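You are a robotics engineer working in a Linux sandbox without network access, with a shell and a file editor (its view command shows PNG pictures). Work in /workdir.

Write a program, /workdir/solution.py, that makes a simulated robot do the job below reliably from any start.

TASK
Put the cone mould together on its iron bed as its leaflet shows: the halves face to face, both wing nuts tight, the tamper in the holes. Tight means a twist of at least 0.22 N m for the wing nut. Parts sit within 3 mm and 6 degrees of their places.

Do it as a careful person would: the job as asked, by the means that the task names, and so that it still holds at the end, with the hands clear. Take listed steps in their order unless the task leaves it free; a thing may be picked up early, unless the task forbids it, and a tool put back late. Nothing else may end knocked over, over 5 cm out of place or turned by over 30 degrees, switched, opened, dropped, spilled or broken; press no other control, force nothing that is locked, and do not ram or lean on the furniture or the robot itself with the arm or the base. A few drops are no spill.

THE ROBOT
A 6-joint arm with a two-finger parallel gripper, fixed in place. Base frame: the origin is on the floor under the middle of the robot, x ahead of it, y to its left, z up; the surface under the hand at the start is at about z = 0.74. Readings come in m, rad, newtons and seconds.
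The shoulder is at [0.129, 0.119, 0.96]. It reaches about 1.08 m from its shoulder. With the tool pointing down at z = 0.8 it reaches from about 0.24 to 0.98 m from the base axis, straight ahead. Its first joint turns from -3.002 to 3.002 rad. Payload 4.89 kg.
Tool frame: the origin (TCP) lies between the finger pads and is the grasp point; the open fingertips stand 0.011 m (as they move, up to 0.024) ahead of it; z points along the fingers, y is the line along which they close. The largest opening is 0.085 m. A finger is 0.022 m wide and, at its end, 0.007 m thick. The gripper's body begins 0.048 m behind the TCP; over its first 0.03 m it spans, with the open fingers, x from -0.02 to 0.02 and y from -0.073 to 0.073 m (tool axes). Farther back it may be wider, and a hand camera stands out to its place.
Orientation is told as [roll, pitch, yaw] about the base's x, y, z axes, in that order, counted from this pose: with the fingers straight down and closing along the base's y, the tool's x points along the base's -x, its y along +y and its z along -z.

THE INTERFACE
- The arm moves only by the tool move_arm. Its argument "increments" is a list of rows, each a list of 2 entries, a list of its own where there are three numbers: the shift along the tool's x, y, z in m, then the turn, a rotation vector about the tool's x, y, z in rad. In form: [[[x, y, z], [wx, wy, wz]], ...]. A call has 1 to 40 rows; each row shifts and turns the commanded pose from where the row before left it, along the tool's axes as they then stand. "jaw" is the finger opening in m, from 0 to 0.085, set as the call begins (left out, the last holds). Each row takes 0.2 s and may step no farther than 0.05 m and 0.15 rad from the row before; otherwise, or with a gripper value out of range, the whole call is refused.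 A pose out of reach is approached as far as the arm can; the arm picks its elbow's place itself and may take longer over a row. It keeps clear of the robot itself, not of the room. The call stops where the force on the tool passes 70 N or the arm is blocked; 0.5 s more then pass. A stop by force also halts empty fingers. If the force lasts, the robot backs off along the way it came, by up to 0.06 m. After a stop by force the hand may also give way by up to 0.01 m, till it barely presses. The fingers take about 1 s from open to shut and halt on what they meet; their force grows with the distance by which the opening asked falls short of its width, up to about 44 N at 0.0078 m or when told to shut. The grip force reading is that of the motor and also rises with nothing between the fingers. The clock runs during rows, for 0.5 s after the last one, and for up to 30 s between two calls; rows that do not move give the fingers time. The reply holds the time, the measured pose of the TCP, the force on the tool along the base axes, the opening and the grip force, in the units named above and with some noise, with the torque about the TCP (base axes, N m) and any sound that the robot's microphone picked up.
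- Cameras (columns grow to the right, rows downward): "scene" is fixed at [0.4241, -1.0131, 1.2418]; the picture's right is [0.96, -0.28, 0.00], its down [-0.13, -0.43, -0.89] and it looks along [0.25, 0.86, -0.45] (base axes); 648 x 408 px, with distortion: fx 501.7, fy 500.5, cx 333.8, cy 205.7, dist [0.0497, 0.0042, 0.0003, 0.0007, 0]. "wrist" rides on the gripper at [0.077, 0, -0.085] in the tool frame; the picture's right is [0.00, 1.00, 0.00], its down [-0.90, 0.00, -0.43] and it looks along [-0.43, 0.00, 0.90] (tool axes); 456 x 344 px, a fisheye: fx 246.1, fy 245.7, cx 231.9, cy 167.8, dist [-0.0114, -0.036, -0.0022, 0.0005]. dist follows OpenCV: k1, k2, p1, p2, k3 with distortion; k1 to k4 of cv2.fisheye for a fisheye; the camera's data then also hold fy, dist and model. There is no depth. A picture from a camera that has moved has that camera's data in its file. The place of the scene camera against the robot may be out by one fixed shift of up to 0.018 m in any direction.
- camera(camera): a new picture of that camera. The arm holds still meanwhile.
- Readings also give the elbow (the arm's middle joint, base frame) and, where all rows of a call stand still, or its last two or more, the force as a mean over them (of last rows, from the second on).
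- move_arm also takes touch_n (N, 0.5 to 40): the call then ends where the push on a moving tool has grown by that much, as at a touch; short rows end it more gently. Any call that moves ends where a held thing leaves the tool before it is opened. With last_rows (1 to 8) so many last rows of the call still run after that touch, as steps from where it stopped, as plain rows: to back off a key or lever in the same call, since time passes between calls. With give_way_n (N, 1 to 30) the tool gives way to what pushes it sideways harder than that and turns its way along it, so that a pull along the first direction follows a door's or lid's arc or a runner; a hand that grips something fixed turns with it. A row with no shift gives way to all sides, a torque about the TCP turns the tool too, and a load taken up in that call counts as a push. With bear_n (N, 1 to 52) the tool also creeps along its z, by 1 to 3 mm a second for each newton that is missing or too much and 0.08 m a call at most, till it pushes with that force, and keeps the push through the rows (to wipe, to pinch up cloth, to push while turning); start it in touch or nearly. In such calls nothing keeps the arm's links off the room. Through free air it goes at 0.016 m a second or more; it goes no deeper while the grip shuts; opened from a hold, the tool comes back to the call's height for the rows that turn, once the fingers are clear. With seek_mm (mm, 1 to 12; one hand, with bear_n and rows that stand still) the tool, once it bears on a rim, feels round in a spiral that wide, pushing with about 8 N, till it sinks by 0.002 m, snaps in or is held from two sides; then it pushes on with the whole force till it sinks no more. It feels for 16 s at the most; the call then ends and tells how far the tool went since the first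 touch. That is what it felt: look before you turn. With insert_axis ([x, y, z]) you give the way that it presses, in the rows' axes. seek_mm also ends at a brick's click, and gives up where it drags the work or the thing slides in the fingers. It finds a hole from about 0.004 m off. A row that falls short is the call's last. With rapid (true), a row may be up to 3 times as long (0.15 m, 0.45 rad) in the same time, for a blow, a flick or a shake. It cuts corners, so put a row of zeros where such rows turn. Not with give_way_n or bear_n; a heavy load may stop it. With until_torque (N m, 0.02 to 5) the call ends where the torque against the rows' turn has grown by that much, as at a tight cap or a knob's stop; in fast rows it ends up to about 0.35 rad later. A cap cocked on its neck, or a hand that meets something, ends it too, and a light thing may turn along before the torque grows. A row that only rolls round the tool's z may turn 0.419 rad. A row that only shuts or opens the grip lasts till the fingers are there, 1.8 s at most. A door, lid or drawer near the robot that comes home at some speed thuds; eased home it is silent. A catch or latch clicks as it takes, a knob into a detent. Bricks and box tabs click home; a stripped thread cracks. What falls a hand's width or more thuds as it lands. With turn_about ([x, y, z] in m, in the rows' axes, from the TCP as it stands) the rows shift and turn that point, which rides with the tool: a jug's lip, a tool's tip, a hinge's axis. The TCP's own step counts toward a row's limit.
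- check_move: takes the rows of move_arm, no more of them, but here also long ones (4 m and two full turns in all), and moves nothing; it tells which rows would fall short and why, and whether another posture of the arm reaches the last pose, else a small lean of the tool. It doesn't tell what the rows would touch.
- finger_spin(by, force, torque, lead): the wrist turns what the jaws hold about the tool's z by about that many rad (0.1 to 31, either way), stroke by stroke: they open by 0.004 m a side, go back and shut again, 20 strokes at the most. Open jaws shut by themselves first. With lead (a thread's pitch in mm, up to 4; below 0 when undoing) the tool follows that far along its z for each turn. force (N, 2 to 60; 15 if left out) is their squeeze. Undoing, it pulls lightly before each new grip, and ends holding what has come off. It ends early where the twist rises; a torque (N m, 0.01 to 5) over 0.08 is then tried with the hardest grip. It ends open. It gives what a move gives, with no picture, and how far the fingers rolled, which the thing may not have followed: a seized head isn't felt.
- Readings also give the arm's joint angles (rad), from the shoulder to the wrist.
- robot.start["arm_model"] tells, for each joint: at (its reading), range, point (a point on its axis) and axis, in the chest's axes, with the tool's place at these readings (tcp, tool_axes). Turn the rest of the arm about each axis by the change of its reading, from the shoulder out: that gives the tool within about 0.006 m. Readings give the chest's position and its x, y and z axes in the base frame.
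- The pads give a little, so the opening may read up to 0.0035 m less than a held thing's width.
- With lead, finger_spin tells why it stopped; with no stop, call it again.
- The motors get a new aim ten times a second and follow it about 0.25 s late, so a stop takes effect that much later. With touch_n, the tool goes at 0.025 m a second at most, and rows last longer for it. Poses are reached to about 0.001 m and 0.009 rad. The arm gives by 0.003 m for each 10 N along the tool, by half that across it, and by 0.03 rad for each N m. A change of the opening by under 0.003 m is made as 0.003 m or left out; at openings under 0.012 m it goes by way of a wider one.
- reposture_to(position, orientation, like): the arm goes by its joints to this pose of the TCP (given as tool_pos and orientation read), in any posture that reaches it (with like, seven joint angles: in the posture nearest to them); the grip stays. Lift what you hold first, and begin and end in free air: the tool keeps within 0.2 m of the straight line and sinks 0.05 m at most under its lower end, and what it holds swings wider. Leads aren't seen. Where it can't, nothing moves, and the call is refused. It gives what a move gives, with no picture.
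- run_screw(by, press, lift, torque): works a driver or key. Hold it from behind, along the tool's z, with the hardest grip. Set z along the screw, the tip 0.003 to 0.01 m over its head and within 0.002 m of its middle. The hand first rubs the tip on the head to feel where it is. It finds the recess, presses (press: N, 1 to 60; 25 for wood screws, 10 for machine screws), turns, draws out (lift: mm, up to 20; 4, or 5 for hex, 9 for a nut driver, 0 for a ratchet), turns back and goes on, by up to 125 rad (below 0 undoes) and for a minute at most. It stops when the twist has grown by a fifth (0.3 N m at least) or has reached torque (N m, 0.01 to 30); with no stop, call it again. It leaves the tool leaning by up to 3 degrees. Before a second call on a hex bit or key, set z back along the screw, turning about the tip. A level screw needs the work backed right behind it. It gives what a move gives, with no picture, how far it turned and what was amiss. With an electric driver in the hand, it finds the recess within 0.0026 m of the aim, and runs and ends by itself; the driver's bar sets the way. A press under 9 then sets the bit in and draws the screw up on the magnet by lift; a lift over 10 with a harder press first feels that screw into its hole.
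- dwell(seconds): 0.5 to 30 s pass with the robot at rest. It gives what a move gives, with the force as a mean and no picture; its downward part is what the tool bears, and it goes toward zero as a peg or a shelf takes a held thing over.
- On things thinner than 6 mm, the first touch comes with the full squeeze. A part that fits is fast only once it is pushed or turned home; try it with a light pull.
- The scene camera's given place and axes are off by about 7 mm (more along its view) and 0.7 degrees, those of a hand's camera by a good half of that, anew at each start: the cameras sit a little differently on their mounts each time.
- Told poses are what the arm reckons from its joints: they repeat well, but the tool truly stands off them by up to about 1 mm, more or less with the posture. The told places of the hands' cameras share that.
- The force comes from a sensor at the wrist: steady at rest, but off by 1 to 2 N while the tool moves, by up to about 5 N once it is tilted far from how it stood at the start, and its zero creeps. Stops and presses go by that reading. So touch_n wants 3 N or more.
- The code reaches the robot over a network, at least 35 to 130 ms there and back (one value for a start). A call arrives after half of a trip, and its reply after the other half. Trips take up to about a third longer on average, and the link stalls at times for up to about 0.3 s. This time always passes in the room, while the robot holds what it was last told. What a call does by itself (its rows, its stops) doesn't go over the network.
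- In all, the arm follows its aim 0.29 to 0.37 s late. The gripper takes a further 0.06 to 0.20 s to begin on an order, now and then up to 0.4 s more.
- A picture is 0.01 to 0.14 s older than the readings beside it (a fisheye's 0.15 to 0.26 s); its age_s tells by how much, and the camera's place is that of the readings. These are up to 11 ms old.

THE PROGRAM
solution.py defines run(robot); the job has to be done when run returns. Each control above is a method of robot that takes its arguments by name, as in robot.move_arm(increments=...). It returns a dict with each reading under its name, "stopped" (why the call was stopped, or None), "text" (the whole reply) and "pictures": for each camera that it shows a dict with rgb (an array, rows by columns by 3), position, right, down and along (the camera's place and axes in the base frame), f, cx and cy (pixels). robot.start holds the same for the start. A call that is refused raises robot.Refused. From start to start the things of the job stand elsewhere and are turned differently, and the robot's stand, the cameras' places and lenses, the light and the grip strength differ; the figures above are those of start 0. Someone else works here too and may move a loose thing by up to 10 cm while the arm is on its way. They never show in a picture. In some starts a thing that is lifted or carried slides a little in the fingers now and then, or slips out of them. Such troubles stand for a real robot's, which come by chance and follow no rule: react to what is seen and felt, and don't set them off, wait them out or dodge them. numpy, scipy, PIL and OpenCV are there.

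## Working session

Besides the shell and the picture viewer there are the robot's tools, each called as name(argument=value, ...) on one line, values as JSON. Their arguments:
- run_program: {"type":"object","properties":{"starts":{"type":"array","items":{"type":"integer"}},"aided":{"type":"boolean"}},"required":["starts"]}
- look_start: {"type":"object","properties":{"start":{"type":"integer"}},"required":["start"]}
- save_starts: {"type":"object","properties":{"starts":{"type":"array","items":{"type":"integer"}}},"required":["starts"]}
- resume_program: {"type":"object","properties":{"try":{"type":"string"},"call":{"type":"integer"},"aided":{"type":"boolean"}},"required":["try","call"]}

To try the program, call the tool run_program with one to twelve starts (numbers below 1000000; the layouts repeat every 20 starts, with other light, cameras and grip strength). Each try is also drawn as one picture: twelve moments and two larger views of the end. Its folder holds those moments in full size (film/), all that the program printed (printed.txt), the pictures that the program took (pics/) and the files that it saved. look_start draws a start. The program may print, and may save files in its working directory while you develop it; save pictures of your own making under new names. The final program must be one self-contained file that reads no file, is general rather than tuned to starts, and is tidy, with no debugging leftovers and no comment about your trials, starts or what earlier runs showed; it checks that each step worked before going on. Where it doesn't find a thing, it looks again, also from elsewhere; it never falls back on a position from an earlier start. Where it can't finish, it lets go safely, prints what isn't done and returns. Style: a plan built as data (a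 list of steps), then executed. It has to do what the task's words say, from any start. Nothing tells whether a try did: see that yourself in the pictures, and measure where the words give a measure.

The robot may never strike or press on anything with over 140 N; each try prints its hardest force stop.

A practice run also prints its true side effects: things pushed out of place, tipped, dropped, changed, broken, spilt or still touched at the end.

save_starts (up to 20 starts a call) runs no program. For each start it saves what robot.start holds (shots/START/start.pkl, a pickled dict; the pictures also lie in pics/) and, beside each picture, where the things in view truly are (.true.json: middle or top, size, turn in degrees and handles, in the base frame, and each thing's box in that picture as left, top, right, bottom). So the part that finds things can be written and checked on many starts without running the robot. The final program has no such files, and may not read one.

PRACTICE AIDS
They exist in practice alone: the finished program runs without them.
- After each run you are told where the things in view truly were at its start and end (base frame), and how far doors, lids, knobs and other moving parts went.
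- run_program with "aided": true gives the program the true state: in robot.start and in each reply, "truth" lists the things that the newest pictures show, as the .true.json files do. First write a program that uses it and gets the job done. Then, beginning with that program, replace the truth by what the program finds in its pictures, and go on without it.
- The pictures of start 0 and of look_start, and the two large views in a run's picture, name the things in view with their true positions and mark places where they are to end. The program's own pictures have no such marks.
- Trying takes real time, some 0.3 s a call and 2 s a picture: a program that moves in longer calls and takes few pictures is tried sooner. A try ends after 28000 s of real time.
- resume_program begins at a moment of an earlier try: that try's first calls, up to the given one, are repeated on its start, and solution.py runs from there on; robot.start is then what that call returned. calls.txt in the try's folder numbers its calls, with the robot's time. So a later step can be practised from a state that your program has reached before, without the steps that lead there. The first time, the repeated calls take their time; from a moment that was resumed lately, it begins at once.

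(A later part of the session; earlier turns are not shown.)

```bash
cd /workdir; cat src/i_job.py src/z_run.py
```

```text
# ------------------------------------------------------------------ picking and placing

SEATED = 2.5 * MM
IN_HAND = np.array([0.0003, 1e-5, 0.0003, 1e-4, 0.03, 1e-4])


class Mover:
    """Carries parts about, and watches that they stay in the fingers."""

    def __init__(self, world):
        self.world, self.hand = world, world.hand
        self.move = self.load = self.seen = self.origin = None

    def take(self, move):
        hand, part, hold = self.hand, move.part, move.take
        self.world.travel(standoff(part.pose @ hold.reach), hold.opening)
        self.world.track(part, hand.look())
        tool = part.pose @ hold.reach
        hand.move(standoff(tool, 0.9))
        part.lost, part.fumbles = True, part.fumbles + 1
        if not hand.move(tool, stride=0.005, touch_n=7):
            raise Mishap(f"the fingers met something beside the {part.kind.name}")
        hand.move(tool, still=1)
        self.origin = hand.pose
        hand.jaws(hold.grip.width - 2 * MM, 1)
        hand.jaws(0, 1)
        log("shut", hand.opening * 1000, hold.grip.width * 1000, hand.reply["grasp_force"], difference(hand.pose, tool) * 1000, hand.force) #DEV
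        if not -5 * MM < hand.opening - hold.grip.width < (3 if hold.reach is hold.grip.pose else 6) * MM:
            hand.jaws(hold.opening)
            raise Mishap(f"the {part.kind.name} is not between the pads as it should be")
        part.fumbles = 0
        slip = difference(inverse(hand.pose) @ part.pose @ hold.grip.pose, np.eye(4)) * [1, 0, 1, 0, 1, 0]
        self.move, self.load = move, Body(part.shape, nudged(np.eye(4), slip) @ inverse(hold.grip.pose))
        self.seen = self.sight([self.load.pose])[0].body.pose
        self.lift()
        self.check_hold()

    def sight(self, poses):
        """The load fitted to a new picture from each of the poses, in the tool's frame."""
        view = self.hand.look()
        view = View(view.picture, np.eye(4), view.opening, view.mount)
        return [Fit(Body(self.load.shape, pose, IN_HAND), [view], []) for pose in poses]

    def watch(self):
        """Checks that the load is still in the fingers, and notes how far it has slid down between them."""
        self.check_hold()
        slides = [shift(*-length * tool[2, :3] * [1, 0, 1]) for tool in (self.origin, self.hand.pose)
                  for length in np.arange(2.5, 21, 1.5) * MM]
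        firm, *slid = self.sight([self.seen] + [slide @ self.seen for slide in slides])
        best = max(slid, key=lambda fit: fit.edges)
        log("watch", firm.edges, best.edges, "SLID" * int(best.edges > max(0.3, 1.15 * firm.edges)), best.body.pose @ inverse(self.seen)) #DEV
        if best.edges > max(0.3, 1.15 * firm.edges):
            self.load.pose, self.seen = best.body.pose @ inverse(self.seen) @ self.load.pose, best.body.pose

    def tool_for(self, pose):
        return pose @ inverse(self.load.pose)

    def holding(self):
        return self.load is not None and self.hand.opening > self.move.take.grip.width - 6 * MM

    def check_hold(self):
        if not self.holding():
            raise Mishap(f"the {self.move.part.kind.name} has slipped out of the fingers")

    def lift(self):
        """Raises the load straight up till it is free of what it stood on."""
        space, pose = self.world.space(), self.hand.pose @ self.load.pose
        rise = next((rise for rise in np.arange(0.015, 0.075, 0.005)
                     if space.gap_round(self.load.shape, shift(z=rise) @ pose) > 1.5 * MM), 0.02)
        self.hand.move(shift(z=rise) @ self.hand.pose, stride=0.008, still=1)

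    def bring(self, pose, hover):
        """Carries the load to above the pose, higher than hover in case it slides down on the way."""
        tool = self.tool_for(pose)
        self.world.travel(self.world.space().over(tool, tool[2, 3] + hover + 0.016), load=self.load)
        self.watch()

    def lower(self, tool, push, stride=0.003):
        """Goes down to the pose and a little on, till it touches. Gives how far above the pose that is."""
        self.hand.move(shift(z=-0.004) @ tool, stride=stride, touch_n=push)
        log("lowered", difference(self.hand.pose, tool) * 1000, self.hand.force, self.hand.reply["stopped"]) #DEV
        return self.hand.pose[2, 3] - tool[2, 3]

    def insert(self, pose, hover):
        """Lets the load down to its place, feeling for the way in where it lands on a rim."""
        hand, before = self.hand, hover
        self.bring(pose, hover)
        hand.settle(shift(z=hover) @ self.tool_for(pose))
        log("settled", difference(hand.pose, shift(z=hover) @ self.tool_for(pose)) * 1000) #DEV
        for _ in range(7):
            height = self.lower(self.tool_for(pose), 6)
            if height > SEATED:
                self.watch()
            if (hand.pose @ self.load.pose - pose)[2, 3] < SEATED:
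                return
            if height > before - MM:
                hand.rows([np.zeros(6)], bear_n=8, seek_mm=3, insert_axis=(-hand.pose[2, :3]).tolist())
                log("sought", difference(hand.pose, self.tool_for(pose)) * 1000) #DEV
                pose = shift(*(hand.pose - self.tool_for(pose))[:2, 3]) @ pose
            before = min(height, (hand.pose @ self.load.pose - pose)[2, 3])
        raise Mishap(f"the {self.move.part.kind.name} does not go down to its place")

    def release(self, opening, pose):
        """Lets go of the part, which then lies at the pose, and draws back."""
        self.hand.jaws(opening)
        self.move.part.put(pose)
        self.move = self.load = None
        self.hand.move(standoff(self.hand.pose), stride=0.01, still=1)

    def stage(self, move):
        """Carries out a move that leaves its part lying better, and looks how it lies then."""
        if isinstance(move, Drag):
            self.drag(move)
        else:
            self.set_down(move)
        if not self.world.examine(move.part):
            raise Mishap(f"the {move.part.kind.name} does not lie where it was left")

    def drag(self, drag):
        hand = self.hand
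        log("DRAG", drag.part.kind.name, drag.cost, drag.tool, drag.way * 1000) #DEV
        self.world.travel(standoff(drag.tool), drag.opening)
        drag.part.lost, drag.part.fumbles = True, 0
        if drag.opening:
            if not hand.move(drag.tool, stride=0.005, touch_n=7):
                raise Mishap(f"the fingers met something beside the {drag.part.kind.name}")
            hand.jaws(0)
            hand.move(shift(z=MM) @ drag.tool, shift(*drag.way + MM * Z) @ drag.tool, stride=0.004, touch_n=15)
            hand.jaws(drag.opening)
        else:
            if hand.move(drag.tool @ shift(z=0.005), stride=0.003, touch_n=4):
                raise Mishap(f"the {drag.part.kind.name} is not where it was")
            hand.rows([np.zeros(6)] * 3, bear_n=12)
            hand.move(shift(*drag.way) @ hand.pose, stride=0.004, bear_n=12)
        log("dragged", difference(hand.pose, drag.tool) * 1000, hand.force) #DEV
        hand.move(standoff(hand.pose), stride=0.01, still=1)
        drag.part.put(drag.result)

    def set_down(self, move):
        log("STAGE", move.part.kind.name, move.cost, move.part.pose @ move.take.reach, "->", move.give.pose @ move.give.reach) #DEV
        self.take(move)
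        self.bring(move.give.pose, 0.012)
        tool = self.tool_for(move.give.pose)
        self.hand.move(shift(z=0.008) @ tool, stride=0.004, touch_n=6)
        for _ in range(3):
            height = self.lower(tool, 3, 0.002)
            if height < 2 * MM:
                break
        if height > 8 * MM:
            raise Mishap(f"something lies where the {move.part.kind.name} was to be set down")
        self.release(move.give.opening, move.result)

    def fetch(self, kind, places, hover):
        """Takes a loose part of the kind with a grip that serves at one of the places, in as many moves as that needs."""
        for _ in range(6):
            move = next_move(self.world, [part for part in self.world.loose() if part.kind is kind], places, hover)
            if move.result is None:
                log("FETCH", kind.name, move.cost, move.part.pose @ move.take.reach, "->", move.give.pose @ move.give.reach) #DEV
                self.take(move)
                return move
            self.stage(move)
        raise Mishap(f"no grip takes the {kind.name} to its place")

    def let_go(self):
        """Puts back what is held, and draws the hand out of whatever it is in."""
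        hand, part = self.hand, self.move and self.move.part
        hand.weigh()
        if self.holding():
            self.lift()
            self.world.travel(shift(z=0.03) @ self.origin, load=self.load)
            self.lower(self.origin, 4)
            self.release(self.move.take.opening, hand.pose @ self.load.pose)
            part.lost = True
            return
        if part:
            part.pose = shift(z=TABLE_Z) @ part.shape.standing(hand.pose @ self.load.pose)
        self.move = self.load = None
        hand.move(standoff(hand.pose), stride=0.01, still=1)


# ------------------------------------------------------------------ the plan

PLAN = [
    ("find the bed and the parts", Job.survey),
    ("lay the nuts and the tamper ready", Job.lay_out),
    ("stand the first half in the bed", Job.fit, FAR_HALF),
    ("stand the second half before it", Job.fit, NEAR_HALF),
    ("close the halves face to face", Job.close_halves),
    ("put on the first end clamp", Job.fit, RIGHT_CLAMP),
    ("slide the halves up to it", Job.shove_halves),
    ("put on the second end clamp", Job.fit, LEFT_CLAMP),
    ("check the halves and the clamps", Job.confirm, FAR_HALF, NEAR_HALF, RIGHT_CLAMP, LEFT_CLAMP),
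    ("put on the filling plate", Job.fit, ON_STUDS),
    ("screw on the first wing nut", Job.screw_on, LEFT_NUT),
    ("screw on the second wing nut", Job.screw_on, RIGHT_NUT),
    ("tighten both wing nuts", Job.tighten_nuts),
    ("stand the tamper in the holes", Job.fit, IN_HOLES),
    ("take the hand away", Job.withdraw),
]
TRIES = 12


def run(robot):
    job, index, troubled, mishaps = Job(robot), 0, False, [0] * len(PLAN)
    if FIRST[0]: job, index = restore(job), FIRST[0] #DEV
    while index < len(PLAN):
        words, action, *places = PLAN[index]
        log("==", index, words, "t", job.hand.reply["time"]); troubled or store(job, index) #DEV
        try:
            if troubled:
                job.recover()
                troubled = False
            action(job, *places)
            index += 1
        except (Mishap, robot.Refused) as mishap:
            print(f"While trying to {words}: {mishap}.")
            log("MISHAP", mishap) #DEV
            mishaps[index] += 1
            undone = [at for at, step in enumerate(PLAN[:index]) if any(place not in job.seated for place in step[2:])]
            troubled, worn_out, index = True, mishaps[index] == TRIES, min(undone, default=index)
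            if worn_out:
                job.give_up()
                print("Not done: " + "; ".join(step[0] for step in PLAN[index:]) + ".")
                return
    print("The mould is put together.")
```

```bash
cd /workdir; cat src/j_nuts.py src/k_job.py
```

```text
# ------------------------------------------------------------------ turning the nuts

LEAD = 1.25 * MM / (2 * np.pi)
TIGHT = 0.42


class Spanner:
    """Turns a wing nut on its stud with the fingers astride its hub, like a fork, so that the nut is free to sink.

    Rolls are counted from the middle of the last joint's range; angle is the roll at which the pads lie along the wings."""

    ASTRIDE, CLEAR, SWEEP = 0.02, 0.048, 2.6

    def __init__(self, world, nut):
        self.world, self.hand, self.nut, self.turned = world, world.hand, nut, 0.0
        space, wings = world.space(nut), np.r_[nut.pose[:2, 3], TABLE_Z + 0.086]
        across = unit(np.cross(wings - self.hand.arm.points[0], Z))
        for lean in (0, 0.04, -0.04, 0.08, -0.08, 0.12, 0.16):
            frame = shift(*wings) @ turn(across, lean) @ DOWN @ shift(z=0.0105 - tip_depth(self.ASTRIDE))
            self.frame = frame @ turn(Z, -self.hand.arm.solve(frame, True)[0][5])
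            if all(space.gap(self.frame @ turn(Z, roll) @ shift(z=back), self.CLEAR) > 2 * MM
                   for roll in np.linspace(-self.SWEEP, self.SWEEP, 15) for back in (0, -0.03)):
                log("spanner", lean) #DEV
                self.angle = self.farthest_back(self.roll_of(nut.pose))
                return
        raise Mishap("the hand has no room to turn the wing nut")

    def __enter__(self):
        """Comes down round the nut, and feels for its hub."""
        hand, tool = self.hand, self.frame @ turn(Z, self.angle)
        self.world.travel(tool @ shift(z=-0.03), self.CLEAR)
        if not hand.move(tool, stride=0.005, touch_n=7):
            raise Mishap("the fingers met something beside the wing nut")
        hand.jaws(0.015)
        hub = hand.opening
        hand.jaws(self.ASTRIDE + 4 * MM, 1)
        log("hub", hub * 1000, self.twist(), hand.force) #DEV
        if not 0.016 < hub < 0.019:
            hand.jaws(self.CLEAR)
            raise Mishap("the wing nut is not on its stud as it should be")
        return self

    def __exit__(self, *_):
        self.hand.jaws(self.CLEAR, 1)
        self.hand.move(self.hand.pose @ shift(z=-0.03), stride=0.01, still=1)

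    def roll_of(self, pose):
        return heading((inverse(self.frame) @ pose)[:3, 0])

    def farthest_back(self, angle):
        return (angle + self.SWEEP) % np.pi - self.SWEEP

    @staticmethod
    def lost_motion(opening):
        """How far the hand rolls till the pads' edges meet the wings."""
        return np.arctan2(opening / 2, 0.011) - 0.0016 / np.hypot(opening / 2, 0.011)

    def twist(self):
        return -np.dot(self.hand.reply["wrist_torque"], self.frame[:3, 2])

    def roll_to(self, roll, stride, opening, **options):
        """Sets the jaws, rolls, and notes how far that has pushed the nut. False if the roll was stopped."""
        by = roll - self.roll_of(self.hand.aim)
        count = int(abs(by) / stride) + 1
        if abs(self.hand.opening - opening) > 3 * MM:
            options["jaw"] = opening
        free = self.hand.rows([np.zeros(6)] + [[0, 0, 0, 0, 0, by / count]] * count, **options)
        pushed = max(0.0, self.roll_of(self.hand.pose) - self.lost_motion(self.hand.opening) - self.angle)
        self.angle, self.turned = self.angle + pushed, self.turned + pushed
        self.nut.put(self.nut.pose @ turn(Z, -pushed) @ shift(z=-pushed * LEAD))
        return free

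    def turn(self, by, stride):
        """Turns the nut down by that angle, stroke by stroke. False where it resists before that."""
        goal, lost = self.turned + by, self.lost_motion(self.ASTRIDE)
        for _ in range(int(by / np.pi) + 3):
            if self.angle + lost > self.SWEEP - 0.4:
                self.angle = self.farthest_back(self.angle)
                self.roll_to(self.angle, 0.4, self.CLEAR)
            end = min(self.SWEEP, self.angle + lost + goal - self.turned)
            free = self.roll_to(end, stride, self.ASTRIDE, until_torque=0.3)
            log("stroke", free, self.turned, self.hand.reply["wrist_torque"], self.hand.force, self.hand.opening * 1000) #DEV
            if not free or end < self.SWEEP:
                return free
        return True

    def tighten(self, by):
        """Turns the nut slowly by that angle at most. True if it stands still under the twist of a tight one."""
        goal, enough = self.turned + by, self.twist() + TIGHT
        for _ in range(8):
            if self.turn(max(goal - self.turned, 0.1), 0.04) or self.twist() > enough:
                break
        return self.twist() > enough


# ------------------------------------------------------------------ the job

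@dataclass(frozen=True, eq=False)
class Place:
    """Where a part belongs, in the bed's frame. It is let down from hover above, and let go at entry if that is given."""
    kind: Kind
    pose: np.ndarray
    hover: float
    entry: np.ndarray = None


PLAY = shift(x=-0.7 * MM)
FAR_HALF = Place(HALF, shift(z=POCKET_FLOOR * MM), 0.009, PLAY @ shift(z=POCKET_FLOOR * MM))
NEAR_HALF = Place(HALF, HALF_TURN @ FAR_HALF.pose, 0.009, PLAY @ HALF_TURN @ shift(0, 0.0195, BED_TOP * MM))
RIGHT_CLAMP = Place(CLAMP, shift(STUD_X * MM, 0, BED_TOP * MM), 0.066)
LEFT_CLAMP = Place(CLAMP, HALF_TURN @ RIGHT_CLAMP.pose, 0.066)
ON_STUDS = Place(PLATE, shift(z=MOULD_TOP * MM), 0.026)
LEFT_NUT, RIGHT_NUT = (Place(NUT, shift(x * MM, 0, PLATE_TOP * MM), 0.01, shift(x * MM, 0, 0.0775)) for x in (-STUD_X, STUD_X))
IN_HOLES = Place(TAMPER, shift(z=PLATE_TOP * MM), 0.038)
STACK = [FAR_HALF, NEAR_HALF, RIGHT_CLAMP, LEFT_CLAMP, ON_STUDS]
BOTH_HALVES = grips((0, 0, 30), Y, Z, 32, 6, [0]) + grips((0, 0, 30), Y, Z, 32, 3, (15, -15))
ON_STUD = np.array([0.001, 0.001, 0.01, 0.001, 0.001, 0.5])


class Job:
    """The steps of the plan. Each checks its own result, and may be begun again after a mishap."""

    def __init__(self, robot):
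        self.hand = Hand(robot)
        self.world = World(self.hand)
        self.mover = Mover(self.world)
        self.home, self.seated = self.hand.pose, {}

    def survey(self):
        self.world.survey()

    def lay_out(self):
        """Moves nuts away that the growing mould would hem in, and brings the tamper to where its bar can be gripped."""
        world = self.world
        for part in world.loose():
            if part.kind is NUT and BED.distance(carry(inverse(world.bed.pose), part.cloud)).min() < 0.03:
                self.mover.stage(next_move(world, [part]))
        for part in world.loose():
            for _ in range(4 if part.kind is TAMPER else 0):
                if not any(hold.grip.fine for hold in Planner(world, part).takes()):
                    self.mover.stage(next_move(world, [part]))

    def seat(self, place, part):
        self.seated[place], part.seated = part, True

    def unseat(self, place, reason):
        """The place's part counts as lost, and all that was put on after it as loose."""
        self.seated[place].lost = True
        for other in STACK[STACK.index(place):] if place in STACK else [place]:
            if other in self.seated:
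                self.seated.pop(other).seated = False
        raise Mishap(f"the {place.kind.name} {reason}")

    def confirm(self, *places):
        """Checks by eye that the parts of the places are where they were put, from more sides if they seem not to be."""
        views, middle = [], np.mean([self.seated[place].middle for place in places], 0)
        for azimuths in ((-0.5, 0.5), (-1.4, 0, 1.4)):
            views += self.world.regard(middle, 0.2, azimuths)
            places = [place for place in places if not self.in_place(self.seated[place], views)]
            if not places:
                return
        self.unseat(places[0], "does not sit at its place")

    def in_place(self, part, views):
        fit = Fit(Body(part.shape, part.pose, FREE), views, self.world.bodies(part), 2 * MM)
        log("confirm", part.kind.name, fit.good, fit.edges, fit.colour, difference(inverse(self.world.bed.pose) @ fit.body.pose, inverse(self.world.bed.pose) @ part.pose) * 1000) #DEV
        return fit.good and np.linalg.norm(fit.body.middle - part.middle) < 2.6 * MM and apart(fit.body.pose, part.pose)[1] < 0.09

    def put_on(self, place, yaws=(0,)):
        """Brings a part of the place's kind there, unless one lies there already."""
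        mover, bed = self.mover, self.world.bed.pose
        poses = [bed @ (place.pose if place.entry is None else place.entry) @ turn(Z, yaw) for yaw in yaws]
        for part, pose, twin in itertools.product(self.world.loose(), poses + [bed @ place.pose], place.kind.twins):
            off, askew = apart(part.pose, pose @ twin)
            if part.kind is place.kind and off < 2.5 * MM and askew < 0.09:
                return self.seat(place, part)
        move = mover.fetch(place.kind, poses, place.hover)
        mover.insert(move.give.pose, place.hover)
        mover.release(move.give.opening, move.give.pose)
        self.seat(place, move.part)

    def fit(self, place):
        if place not in self.seated:
            self.put_on(place)
        self.confirm(place)

    def pinch_halves(self, opening):
        """Brings the open fingers down on either side of both halves."""
        space = self.world.space()
        tools = [self.world.bed.pose @ grip.pose for grip in BOTH_HALVES]
        tools = [tool for tool in tools if min(space.gap(pose, opening) for pose in (tool, tool @ shift(z=-0.05))) > MM]
        if not tools:
            raise Mishap("the fingers have no room round the halves")
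        tool = min(tools, key=self.hand.arm.strain)
        self.world.travel(tool @ shift(z=-0.05), opening)
        if not self.hand.move(tool, stride=0.005, touch_n=7):
            raise Mishap("the fingers met something beside the halves")
        self.hand.settle(tool)

    def release_halves(self, slide):
        self.hand.jaws(0.044)
        self.hand.move(self.hand.pose @ shift(z=-0.05), stride=0.01)
        for place in (FAR_HALF, NEAR_HALF):
            self.seated[place].put(self.world.bed.pose @ slide @ place.pose)

    def close_halves(self):
        """Sweeps the near half off the rim and against the far one."""
        self.pinch_halves(0.081)
        for opening in (0.066, 0.056, 0.046, 0.038, 0, 0.042, 0):
            self.hand.jaws(opening)
        width = self.hand.opening
        log("halves", width * 1000) #DEV
        self.release_halves(PLAY)
        self.confirm(FAR_HALF, NEAR_HALF)
        if abs(width - 0.032) > 1.5 * MM:
            raise Mishap("the halves do not close")

    def shove_halves(self):
        """Slides both halves up to the right clamp, which makes room for the left one."""
        hand = self.hand
        self.pinch_halves(0.044)
        hand.jaws(0)
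        hand.move(shift(*0.008 * self.world.bed.pose[:3, 0]) @ hand.pose, stride=0.001, touch_n=22)
        log("shoved", carry(inverse(self.world.bed.pose), hand.pose[:3, 3]) * 1000, hand.force, hand.reply["stopped"]) #DEV
        self.release_halves(inverse(PLAY))
        self.confirm(FAR_HALF, NEAR_HALF)

    def gauge(self, place):
        """Finds by eye how the place's nut is turned. Gives how far it stands above the plate."""
        nut, plate = self.seated[place], self.seated[ON_STUDS]
        views = self.world.regard(nut.middle, 0.15, (-1.3, 0, 1.3))
        starts = itertools.product((0, 1.05, -1.05), (nut.pose[2, 3], TABLE_Z + 0.074))
        on_stud = self.world.bed.pose @ place.pose
        fit = max(Fit(Body(nut.shape, shift(*on_stud[:2, 3], z) @ turn(Z, heading(nut.pose[:3, 0]) + yaw), ON_STUD),
                      views, self.world.bodies(nut), 3 * MM) for yaw, z in starts)
        under = Fit(Body(plate.shape, plate.pose, ON_STUD), views, self.world.bodies(plate))
        height = (fit.body.pose - under.body.pose)[2, 3] - 9.8 * MM
        log("gauge", fit.edges, fit.colour, height * 1000, inverse(self.world.bed.pose) @ fit.body.pose, "plate", inverse(self.world.bed.pose) @ under.body.pose) #DEV
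        if fit.edges < 0.25 or np.linalg.norm((fit.body.pose - on_stud)[:2, 3]) > 2.5 * MM or height > 0.011:
            self.unseat(place, "is not on its stud")
        nut.put(shift(*on_stud[:2, 3], on_stud[2, 3] + height) @ turn(Z, heading(fit.body.pose[:3, 0])))
        return height

    def screw_on(self, place):
        """Sets a nut on the stud and runs it down to just above the plate, which one nut alone would lever up."""
        if place not in self.seated:
            self.put_on(place, np.arange(6) * np.pi / 6)
        for _ in range(3):
            height = self.gauge(place)
            if height < 2 * MM:
                return
            with Spanner(self.world, self.seated[place]) as spanner:
                spanner.turn((min(height, 7.5 * MM) - MM) / LEAD, 0.4)
        raise Mishap("the wing nut does not run down its stud")

    def tighten_nuts(self):
        """Draws the nuts down in turn, till one that was tight still is after the other has been made so."""
        were_tight = []
        for place in [LEFT_NUT, RIGHT_NUT] * 10:
            nut = self.seated[place]
            height = nut.pose[2, 3] - TABLE_Z - PLATE_TOP * MM
            with Spanner(self.world, nut) as spanner:
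                were_tight.append(spanner.tighten(max(height - 0.2 * MM, 0.45 * MM) / LEAD))
            log("TIGHT", were_tight, spanner.turned) #DEV
            if were_tight[-3:] == [True] * 3 and spanner.turned < 0.15:
                break
        else:
            raise Mishap("the wing nuts do not get tight")
        for place in (LEFT_NUT, RIGHT_NUT):
            if self.gauge(place) > 2 * MM:
                raise Mishap("a wing nut sticks above the plate")

    def withdraw(self):
        self.world.travel(self.home, WIDEST)

    def recover(self):
        """Frees the hand, and finds out what lies where now."""
        self.mover.let_go()
        if self.world.floor is not None:
            self.world.find_lost()
            exposed = [place for place in ([ON_STUDS] if ON_STUDS in self.seated else STACK) if place in self.seated]
            if exposed and LEFT_NUT not in self.seated:
                self.confirm(*exposed)

    def give_up(self):
        for action in (self.mover.let_go, self.withdraw):
            with contextlib.suppress(Mishap, self.hand.robot.Refused):
                action()
```

```bash
cd /workdir; cat src/h_plan.py src/f_kinds.py src/d_hand.py
```

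```text
# ------------------------------------------------------------------ choosing grips

COMPASS = level(arc(0, 0, 1)[1:], 0)
TIPPED_ON_REST = shift(0, -0.009, REST_TOP * MM) @ turn(X, np.radians(35)) @ shift(y=0.009)


@dataclass(eq=False)
class Hold:
    """A grip that has room on a part at some pose. reach: where the tool goes for it, in the part's frame."""
    grip: Grip
    reach: np.ndarray
    pose: np.ndarray
    opening: float
    cost: float


@dataclass(eq=False)
class Move:
    """A part is taken by one hold and let go at the other. If that is not its place, it comes to lie at result."""
    part: Part
    take: Hold
    give: Hold
    cost: float
    result: np.ndarray = None


@dataclass(eq=False)
class Drag:
    """The tool draws a part along the way to result: pressing on it with shut jaws, or pinching it with open ones."""
    part: Part
    tool: np.ndarray
    opening: float
    way: np.ndarray
    cost: float
    result: np.ndarray


@dataclass(eq=False)
class Berth:
    """A way to set a part down, on the table or in a fixed frame: its pose when let go and afterwards,
    the grips that put it there and those that lead on from there."""
    release: np.ndarray
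    result: np.ndarray
    puts: list
    frame: np.ndarray = None
    cost: float = 0.0
    onward: list = None


def workable(grip, pose):
    """Whether, on a part at this pose, the grip comes from above and clears the table."""
    tool, hand = pose @ grip.pose, hand_shape(round(grip.width / MM))
    return (tool[2, 2] < -0.55 and hand.lowest(tool, FINGERS) > TABLE_Z - 0.7 * MM
            and hand.lowest(tool, BULK) > TABLE_Z + 3 * MM)


def standoff(tool, share=1.0):
    """The pose back along the tool from which the hand comes in, with its tips above all loose parts."""
    return tool @ shift(z=-share * max(0.025, (TABLE_Z + 0.055 - carry(tool, 0.02 * Z)[2]) / -tool[2, 2]))


def cheapest(options):
    return sorted(filter(None, options), key=lambda option: option.cost)


class Planner:
    """Chooses a part's next move: to its place if one grip serves both ends, or else to where it can be held better."""

    def __init__(self, world, part, *ignored):
        self.world, self.part, self.kind = world, part, part.kind
        self.space = world.space(part, *ignored)
        self.loose = Space(None, np.vstack([np.zeros((0, 3))] + [other.cloud for other in world.loose(part, *ignored)]))

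    def space_at(self, pose):
        near = np.linalg.norm((self.space.points - pose[:3, 3])[:, :2], axis=1) < 0.25
        near |= self.space.points[:, 2] > TABLE_Z + 0.1
        return Space(self.space.arm, np.vstack([self.space.points[near], carry(pose, self.part.shape.cloud)]))

    @staticmethod
    def hold(space, grip, reach, pose, cost=0.0):
        tool = pose @ reach
        gap, opening = max(((space.gap(tool, grip.width + spare), grip.width + spare) for spare in (7 * MM, 11 * MM, 18 * MM)),
                           key=lambda option: option[0] - 0.05 * option[1])
        for share in (0.2, 0.5, 1):
            gap = min(gap, space.gap(standoff(tool, share), opening)) if gap > 1.5 * MM else 0.0
        if gap <= 1.5 * MM:
            return None
        return Hold(grip, reach, pose, opening, cost + grip.cost + space.arm.strain(tool) + 4 * MM / gap)

    def holds(self, grips_, pose):
        """Those of the grips that have room on the part at the pose, the best first."""
        space = self.space_at(pose)
        return cheapest(self.hold(space, grip, grip.pose, pose) for grip in grips_ if workable(grip, pose))

    def skewed(self):
        """Holds that meet the part at a slant; it swings into line as the jaws close."""
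        pose, space = self.part.pose, self.space_at(self.part.pose)
        slants = itertools.product((0, 0.25, -0.25, 0.5, -0.5), (0, 0.15, -0.15, 0.3, -0.3, 0.5, -0.5))
        for grip, (twist, lean) in itertools.product(self.kind.grips, list(slants)):
            pads = shift(z=tip_depth(grip.width) - 4 * MM)
            tool = pose @ grip.pose @ pads @ turn(Z, twist) @ turn(X, lean) @ inverse(pads)
            if tool[2, 2] < -0.85:
                sunk = TABLE_Z + 0.5 * MM - hand_shape(round(grip.width / MM)).lowest(tool, FINGERS)
                tool = shift(z=max(0.0, sunk)) @ tool
                x, y, z = carry(inverse(tool @ pads), self.part.cloud).T
                between = y[(np.abs(x) < 0.01) & (z < 2 * MM) & (np.abs(y) < grip.width / 2 + 6 * MM)]
                if min(between.max(initial=0), -between.min(initial=0)) > grip.width / 2 - 1.5 * MM:
                    yield self.hold(space, grip, inverse(pose) @ tool, pose, 60 * self.part.shape.radius * abs(twist) + 4 * abs(lean))

    def takes(self, skew=False):
        if self.loose.gap_round(self.part.shape, shift(z=5 * MM) @ self.part.pose) < -2 * MM:
            return []
        return cheapest(self.skewed()) if skew else self.holds(self.kind.grips, self.part.pose)

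    def gives(self, places, hover):
        """The fine holds on the part at any of the places, to which it comes straight down from so far above."""
        fine = [grip for grip in self.kind.grips if grip.fine]
        return [hold for place in places if self.loose.gap_round(self.part.shape, place) > 3 * MM
                for twin in self.kind.twins for hold in self.holds(fine, place @ twin)
                if self.space.gap(shift(z=hover + 0.008) @ hold.pose @ hold.reach, hold.grip.width) > 2 * MM]

    def choose(self, gives=None, skew=False):
        """The next move toward one of the holds at the part's place; with none, a move aside. None if there is none."""
        takes = self.takes(skew)
        direct = cheapest(Move(self.part, take, give, take.cost + give.cost)
                          for take in takes for give in gives or () if take.grip is give.grip and not skew)
        if direct or not takes or gives == []:
            return direct[0] if direct else None
        spots = self.world.spots(self.part)
        for berths in self.berths([give.grip for give in gives] if gives else [g for g in self.kind.grips if g.fine]):
            moves = []
            for spot in spots:
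                moves = cheapest(moves + [move for berth in berths for move in self.stagings(takes, spot, berth)])
                if moves and (spot is not spots[0] or moves[0].cost < takes[0].cost + berths[0].cost + 3):
                    break
            if moves:
                return moves[0]
        return None

    def drags(self):
        """Ways to draw the part into the open, and nearer if it lies far out. A nut would roll from under the fingertips."""
        part, arm, space = self.part, self.space.arm, self.space
        crest = part.cloud[part.cloud[:, 2] > part.cloud[:, 2].max() - 3 * MM]
        spot, opening, start = [*crest[np.linalg.norm(crest - part.middle, axis=1).argmin()][:2], crest[:, 2].max()], 0, space
        if self.kind is NUT:
            spot, opening, start = [*part.middle[:2], TABLE_Z + 2 * MM], 0.05, self.space_at(part.pose)
        tools = [shift(*spot + aside) @ turn(lean) @ turn(Z, heading(facing)) @ DOWN @ shift(z=-tip_depth(opening / 3))
                 for aside in (0 * Z, *4 * MM * COMPASS[::2]) for lean in (0 * Z, *0.3 * COMPASS[::2], *0.6 * COMPASS[::2])
                 for facing in COMPASS]
        tools = [shift(z=max(0.0, TABLE_Z + MM - hand_shape(round(opening / 3 / MM)).lowest(tool, FINGERS))) @ tool for tool in tools]
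        clear = (tool for tool in sorted(tools, key=arm.strain) if hand_shape(round(opening / 3 / MM)).lowest(tool, FINGERS) < spot[2] + 3 * MM
                 and all(start.gap(standoff(tool, share), opening) > 1.5 * MM for share in (0, 1)))
        tools = list(itertools.islice(clear, 12))
        for way in 0.05 * COMPASS:
            gaps = [space.gap_round(part.shape, shift(*share * way) @ part.pose) for share in (0, 0.1, 0.25, 0.5, 0.75, 1)]
            far = max(0.0, np.linalg.norm((part.middle + way - arm.points[0])[:2]) - 0.8)
            if min(gaps) > min(gaps[0], 3 * MM) - MM and self.world.room_at(part.middle + way) > 0.02:
                yield from (Drag(part, tool, opening, way, arm.strain(tool) + 50 * (far - gaps[-1]), shift(*way) @ part.pose) for tool in tools
                            if all(space.gap(shift(*share * way) @ tool, opening) > 1.5 * MM for share in (0.3, 0.6, 1)))

    def berths(self, wanted):
        """Ways to set the part down, grouped by the number of moves then left."""
        table, all_grips = shift(z=TABLE_Z), self.kind.grips
        poses = [stance @ twin for stance in self.kind.stances for twin in self.kind.twins]
        left = [Berth(pose, pose, [grip for grip in all_grips if workable(grip, table @ pose)]) for pose in poses]
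        if self.kind is TAMPER and self.world.rest is not None:
            for frame, twin in itertools.product((self.world.rest.pose, self.world.rest.pose @ HALF_TURN), self.kind.twins):
                puts = [hold.grip for hold in self.holds(all_grips, frame @ TIPPED_ON_REST @ twin) if not hold.grip.fine]
                left.append(Berth(TIPPED_ON_REST @ twin, shift(z=REST_TOP * MM) @ twin, puts, frame))
        if self.kind is NUT:
            for lean, twin in itertools.product((0.38, 0.63), self.kind.twins):
                release = shift(y=-8 * MM) @ turn(X, lean) @ shift(y=8 * MM) @ twin
                puts = [grip for grip in all_grips if workable(grip, table @ release) and not workable(grip, table)]
                left.append(Berth(release, twin, puts, cost=6 * lean))
        for _ in range(3):
            for berth in left:
                berth.cost += 10
                berth.onward = [grip for grip in all_grips if grip in wanted and workable(grip, table @ berth.result)]
            berths, left = [berth for berth in left if berth.onward], [berth for berth in left if not berth.onward]
            yield berths
            wanted = {grip for berth in berths for grip in berth.puts}

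    def stagings(self, takes, spot, berth):
        """Moves that set the part down in this way, on the rest or at the spot."""
        frames, space = [berth.frame], self.loose
        if berth.frame is None:
            centred = shift(*-carry(berth.result, self.part.shape.middle)[:2])
            frames, space = [shift(*spot, TABLE_Z) @ turn(Z, yaw) @ centred for yaw in np.arange(8) * np.pi / 4], self.space
        takes = [take for take in takes if take.grip in berth.puts][:6]
        onward = cheapest(berth.onward)[:8]
        for frame in frames if takes else ():
            if space.gap_round(self.part.shape, frame @ berth.release) > 8 * MM:
                gives = self.holds(dict.fromkeys(take.grip for take in takes), frame @ berth.release)
                for after in self.holds(onward, frame @ berth.result)[:1] if gives else ():
                    yield from (Move(self.part, take, give, berth.cost + take.cost + give.cost + after.cost, frame @ berth.result)
                                for take in takes for give in gives if take.grip is give.grip)


def next_move(world, parts, places=None, hover=0.0):
    """The best move, unless its part keeps escaping the grip where it lies: then that is dragged elsewhere first."""
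    move = best_move(world, parts, places, hover)
    drags = cheapest(Planner(world, move.part).drags()) if move.part.fumbles >= 2 else []
    return drags[0] if drags else move


def best_move(world, parts, places, hover):
    """The best move of one of the parts toward the places (with none: aside), or of a part that is in the way."""
    def gives(planner):
        return None if places is None else planner.gives(places, hover)

    planners = [Planner(world, part) for part in parts]
    for skew in (False, True):
        for move in cheapest(planner.choose(gives(planner), skew) for planner in planners):
            return move
        for part in parts:
            others = [other for other in world.loose(part) if other.kind is not TAMPER or other.middle[2] < TABLE_Z + 0.04]
            for other in sorted(others, key=lambda other: np.linalg.norm(other.middle - part.middle))[:4]:
                own, freed = Planner(world, part), Planner(world, part, other)
                if len(freed.takes(skew)) > len(own.takes(skew)) or len(gives(freed) or ()) > len(gives(own) or ()):
                    move = Planner(world, other).choose(None, skew)
                    if move:
                        return move
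    for drag in cheapest(drag for planner in planners if gives(planner) != [] for drag in planner.drags()):
        return drag
    raise Mishap("no grip reaches the part" if parts else "the part was not found")


# ------------------------------------------------------------------ how the parts lie and are held

@dataclass(eq=False)
class Grip:
    """The tool's pose in a part's frame and the width between the pads. A fine grip will do for assembly."""
    pose: np.ndarray
    width: float
    cost: float
    fine: bool


def grips(centre, closing, side, width, depth, angles=range(0, 360, 15), aside=0.0, cost=0.0, fine=()):
    """The hand comes from the side, turned by each angle about the closing axis, till its tips are depth past the centre."""
    frame = shift(*np.multiply(centre, MM))
    frame[:3, :3] = np.c_[np.cross(side, closing), closing, -side]
    tips = shift(aside * MM, 0, depth * MM - tip_depth(width * MM))
    return [Grip(frame @ turn(Y, np.radians(angle)) @ tips @ flip, width * MM, cost, angle in fine)
            for angle in angles for flip in (np.eye(4), HALF_TURN)]


def pin_grips(angle, side):
    """On the tamper's two inner pins, clear of their collars."""
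    sine, cosine = np.sin(np.radians(angle)), np.cos(np.radians(angle))
    return [grip for less in (0, 2.5) for grip in grips(
        (0, 0, -9 - (13 + 8.6 * sine) / cosine), side * X, side * Y, 28.2, (7.5 - 11 * abs(sine)) / cosine - less,
        [angle], cost=abs(angle - 20) / 30 + less / 3)]


@dataclass(eq=False)
class Kind:
    """stances: how it lies by itself; propped: how else it may be found; twins: turns that leave it the same."""
    name: str
    shape: Shape
    stances: list
    twins: list
    grips: list
    propped: list = field(default_factory=list)

    def __post_init__(self):
        self.stances, self.propped = ([self.shape.standing(s) for s in group] for group in (self.stances, self.propped))


UPRIGHT, ON_SIDE, UPSIDE_DOWN, ON_END = np.eye(4), turn(X, np.pi / 2), turn(X, np.pi), turn(Y, np.pi / 2)
STEEP, ROLLS = (0, 15, 345), (0.33, -0.33)
HALF = Kind("mould half", half_shape(), [UPRIGHT, ON_SIDE, ON_SIDE.T, UPSIDE_DOWN, ON_END, ON_END.T], [UPRIGHT], [
    *grips((0, 8, 30), Y, Z, 16, 6, fine=STEEP),
    *grips((0, 8, 30), Y, Z, 16, -4, cost=0.6, fine=STEEP),
    *grips((25, 8, 30), Y, Z, 16, 6, cost=1.5), *grips((-25, 8, 30), Y, Z, 16, 6, cost=1.5),
    *grips((0, 8, 23), Z, Y, 46, 5), *grips((0, 8, 23), Z, Y, 46, -3, cost=0.6)])
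CLAMP = Kind("end clamp", clamp_shape(), [UPRIGHT, ON_SIDE, ON_END, ON_END.T], [UPRIGHT, shift(z=0.034) @ UPSIDE_DOWN], [
    *grips((-10, 0, 17), Y, Z, 47.6, 3, fine=(*STEEP, 30, 330, 150, 165, 180, 195, 210)),
    *grips((-10, 0, 17), Y, Z, 47.6, -6, cost=0.6, fine=(0, 180)),
    *grips((-9.6, 0, 17), X, Z, 44.2, -3, (0, 180), cost=1),
    *grips((-15.5, 20, 17), X, Z, 56, 3, cost=1.5), *grips((-15.5, -20, 17), X, Z, 56, 3, cost=1.5),
    *grips((-10, 0, 17), Z, Y, 34, 0)])
PLATE = Kind("filling plate", plate_shape(), [UPRIGHT], [
    twin @ flip for twin in (UPRIGHT, shift(z=0.0097) @ UPSIDE_DOWN) for flip in (UPRIGHT, HALF_TURN)], [
    *[grip for x in (0, -25, 25) for grip in grips((x, 0, 4.85), Y, Z, 41.8, 3.4, (0, 180), cost=abs(x) / 25, fine=(0, 180))],
    *[grip for x in (0, -25, 25, -50, 50) for grip in grips((x, 0, 4.85), Y, Z, 41.8, 0.5, cost=1 + abs(x) / 25)]],
    propped=[ON_SIDE])
NUT = Kind("wing nut", nut_shape(), [ON_SIDE, UPRIGHT], [UPRIGHT, HALF_TURN], [
    *grips((0, 0, 17.8), X, Z, 39, 11, [0], fine=[0]),
    *grips((0, 0, 17.8), X, Z, 39, 11, (10, -10), cost=3, fine=(10, -10)),
    *[grip for sign in (1, -1) for grip in grips((0, 0, 17.8), X, Z, 39, 4, sign * np.arange(35, 60, 5), -5 * sign)],
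    *[grip for sign in (1, -1) for grip in grips((0, 0, 17.8), X, Z, 39, 5.5, [sign * 75], -5 * sign)],
    *[Grip(turn(Z, roll) @ grip.pose, grip.width, 4, False)
      for roll in ROLLS for grip in grips((0, 0, 17.8), X, Z, 38, 8.3, (90, 270))],
    *grips((0, 0, 17.8), X, Z, 39, 6.5, (90, 270)), *grips((0, 0, 17.8), X, Z, 39, 3.5, cost=2),
    *grips((0, 0, 10), Z, Y, 20, 6, (0, 180), cost=1), *grips((0, 0, 10), Z, Y, 20, 3, cost=1.5),
    *grips((0, 0, 5), Y, Z, 16.5, 1, [0], cost=0.5)],
    propped=[ON_SIDE @ turn(Z, roll) for roll in ROLLS])
TAMPER = Kind("pin tamper", tamper_shape(), [ON_SIDE, UPSIDE_DOWN], [UPRIGHT, HALF_TURN], [
    *grips((0, 0, 9), Y, Z, 18, 4.3, (*STEEP, 30, 330), fine=STEEP),
    *[grip for x in (-25, 25) for grip in grips((x, 0, 9), Y, Z, 18, 4.3, STEEP, cost=1, fine=[0])],
    *[grip for angle in (-45, -30, -15, 0, 10, 20, 30) for side in (1, -1) for grip in pin_grips(angle, side)],
    *grips((0, 0, -14), X, -Z, 28.2, 3, (*STEEP, 30, 330), cost=1),
    *[grip for x in (-37.5, -12.5, 12.5, 37.5) for depth in (13, -1)
      for grip in grips((x, 0, 0), Y, -Z, 18, depth, [0], cost=1 + abs(x) / 25 + (depth < 0))],
    *[grip for side in (1, -1) for grip in grips((0, 8.5 * side, 4.5), Z, side * Y, 27, 5.5, [0], cost=1.5)],
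    *[grip for x in (-60, 60) for grip in grips((x, 0, 9), Z, Y, 18, 4, cost=2)]],
    propped=[UPRIGHT])


# ------------------------------------------------------------------ moving the hand

class Hand:
    """The arm, the gripper and the wrist camera, driven by poses of the TCP."""

    def __init__(self, robot):
        self.robot, self.arm, self.mount = robot, Arm(robot.start), np.eye(4)
        self.note(robot.start)
        self.aim = self.pose

    def note(self, reply):
        self.reply, self.opening, self.force = reply, reply["width"], np.array(reply["wrist_force"])
        self.pose = shift(*reply["tool_pos"])
        self.pose[:3, :3] = Rotation.from_euler("xyz", reply["orientation"]).as_matrix() @ DOWN[:3, :3]

    def rows(self, rows, **options):
        """Runs rows of shift and turn in the tool's axes. True if nothing stopped them."""
        for first in range(0, len(rows), 40):
            batch = [[list(map(float, row[:3])), list(map(float, row[3:]))] for row in rows[first:first + 40]]
            self.note(self.robot.move_arm(increments=batch, **options))
            for step, swing in batch:
                self.aim = self.aim @ shift(*step) @ turn(swing)
            off, askew = apart(self.aim, self.pose)
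            if self.reply["stopped"] or "bear_n" in options or off > 3 * MM or askew > 0.04:
                self.aim = self.pose
            if self.reply["stopped"]:
                return False
        return True

    def move(self, *poses, stride=0.04, swing=0.13, still=0, **options):
        """Goes through the poses in straight lines. As the joints stick at random, an error is only partly made up for."""
        rows = []
        at = self.aim = nudged(self.aim, 0.35 * difference(self.pose, self.aim))
        for pose in poses:
            step = difference(pose, at)
            count = int(max(np.linalg.norm(step[:3]) / stride, np.linalg.norm(step[3:]) / swing)) + 1
            for _ in range(count):
                rows.append((step.reshape(2, 3) @ at[:3, :3]).ravel() / count)
                at = nudged(at, step / count)
        return self.rows(rows + [np.zeros(6)] * still, **options)

    def settle(self, pose, back=5 * MM, within=0.35 * MM, tries=4):
        """Comes down to the pose, over again till the joints stick near enough to it."""
        for _ in range(tries):
            self.move(shift(z=back) @ pose, pose, stride=0.005, still=2)
            if np.linalg.norm((self.pose - pose)[:2, 3]) < within:
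                break

    def jaws(self, opening, wait=2):
        """Sets the opening and waits for the fingers; a grip that shifts may cut the wait short."""
        for _ in range(3):
            if self.rows([np.zeros(6)] * wait, jaw=float(np.clip(opening, 0, WIDEST))):
                break

    def weigh(self):
        """The mean force on the tool at rest."""
        self.note(self.robot.dwell(seconds=0.5))
        return self.force

    def look(self):
        return View(self.robot.camera(camera="wrist")["pictures"]["wrist"], self.pose, self.opening, self.mount)
```

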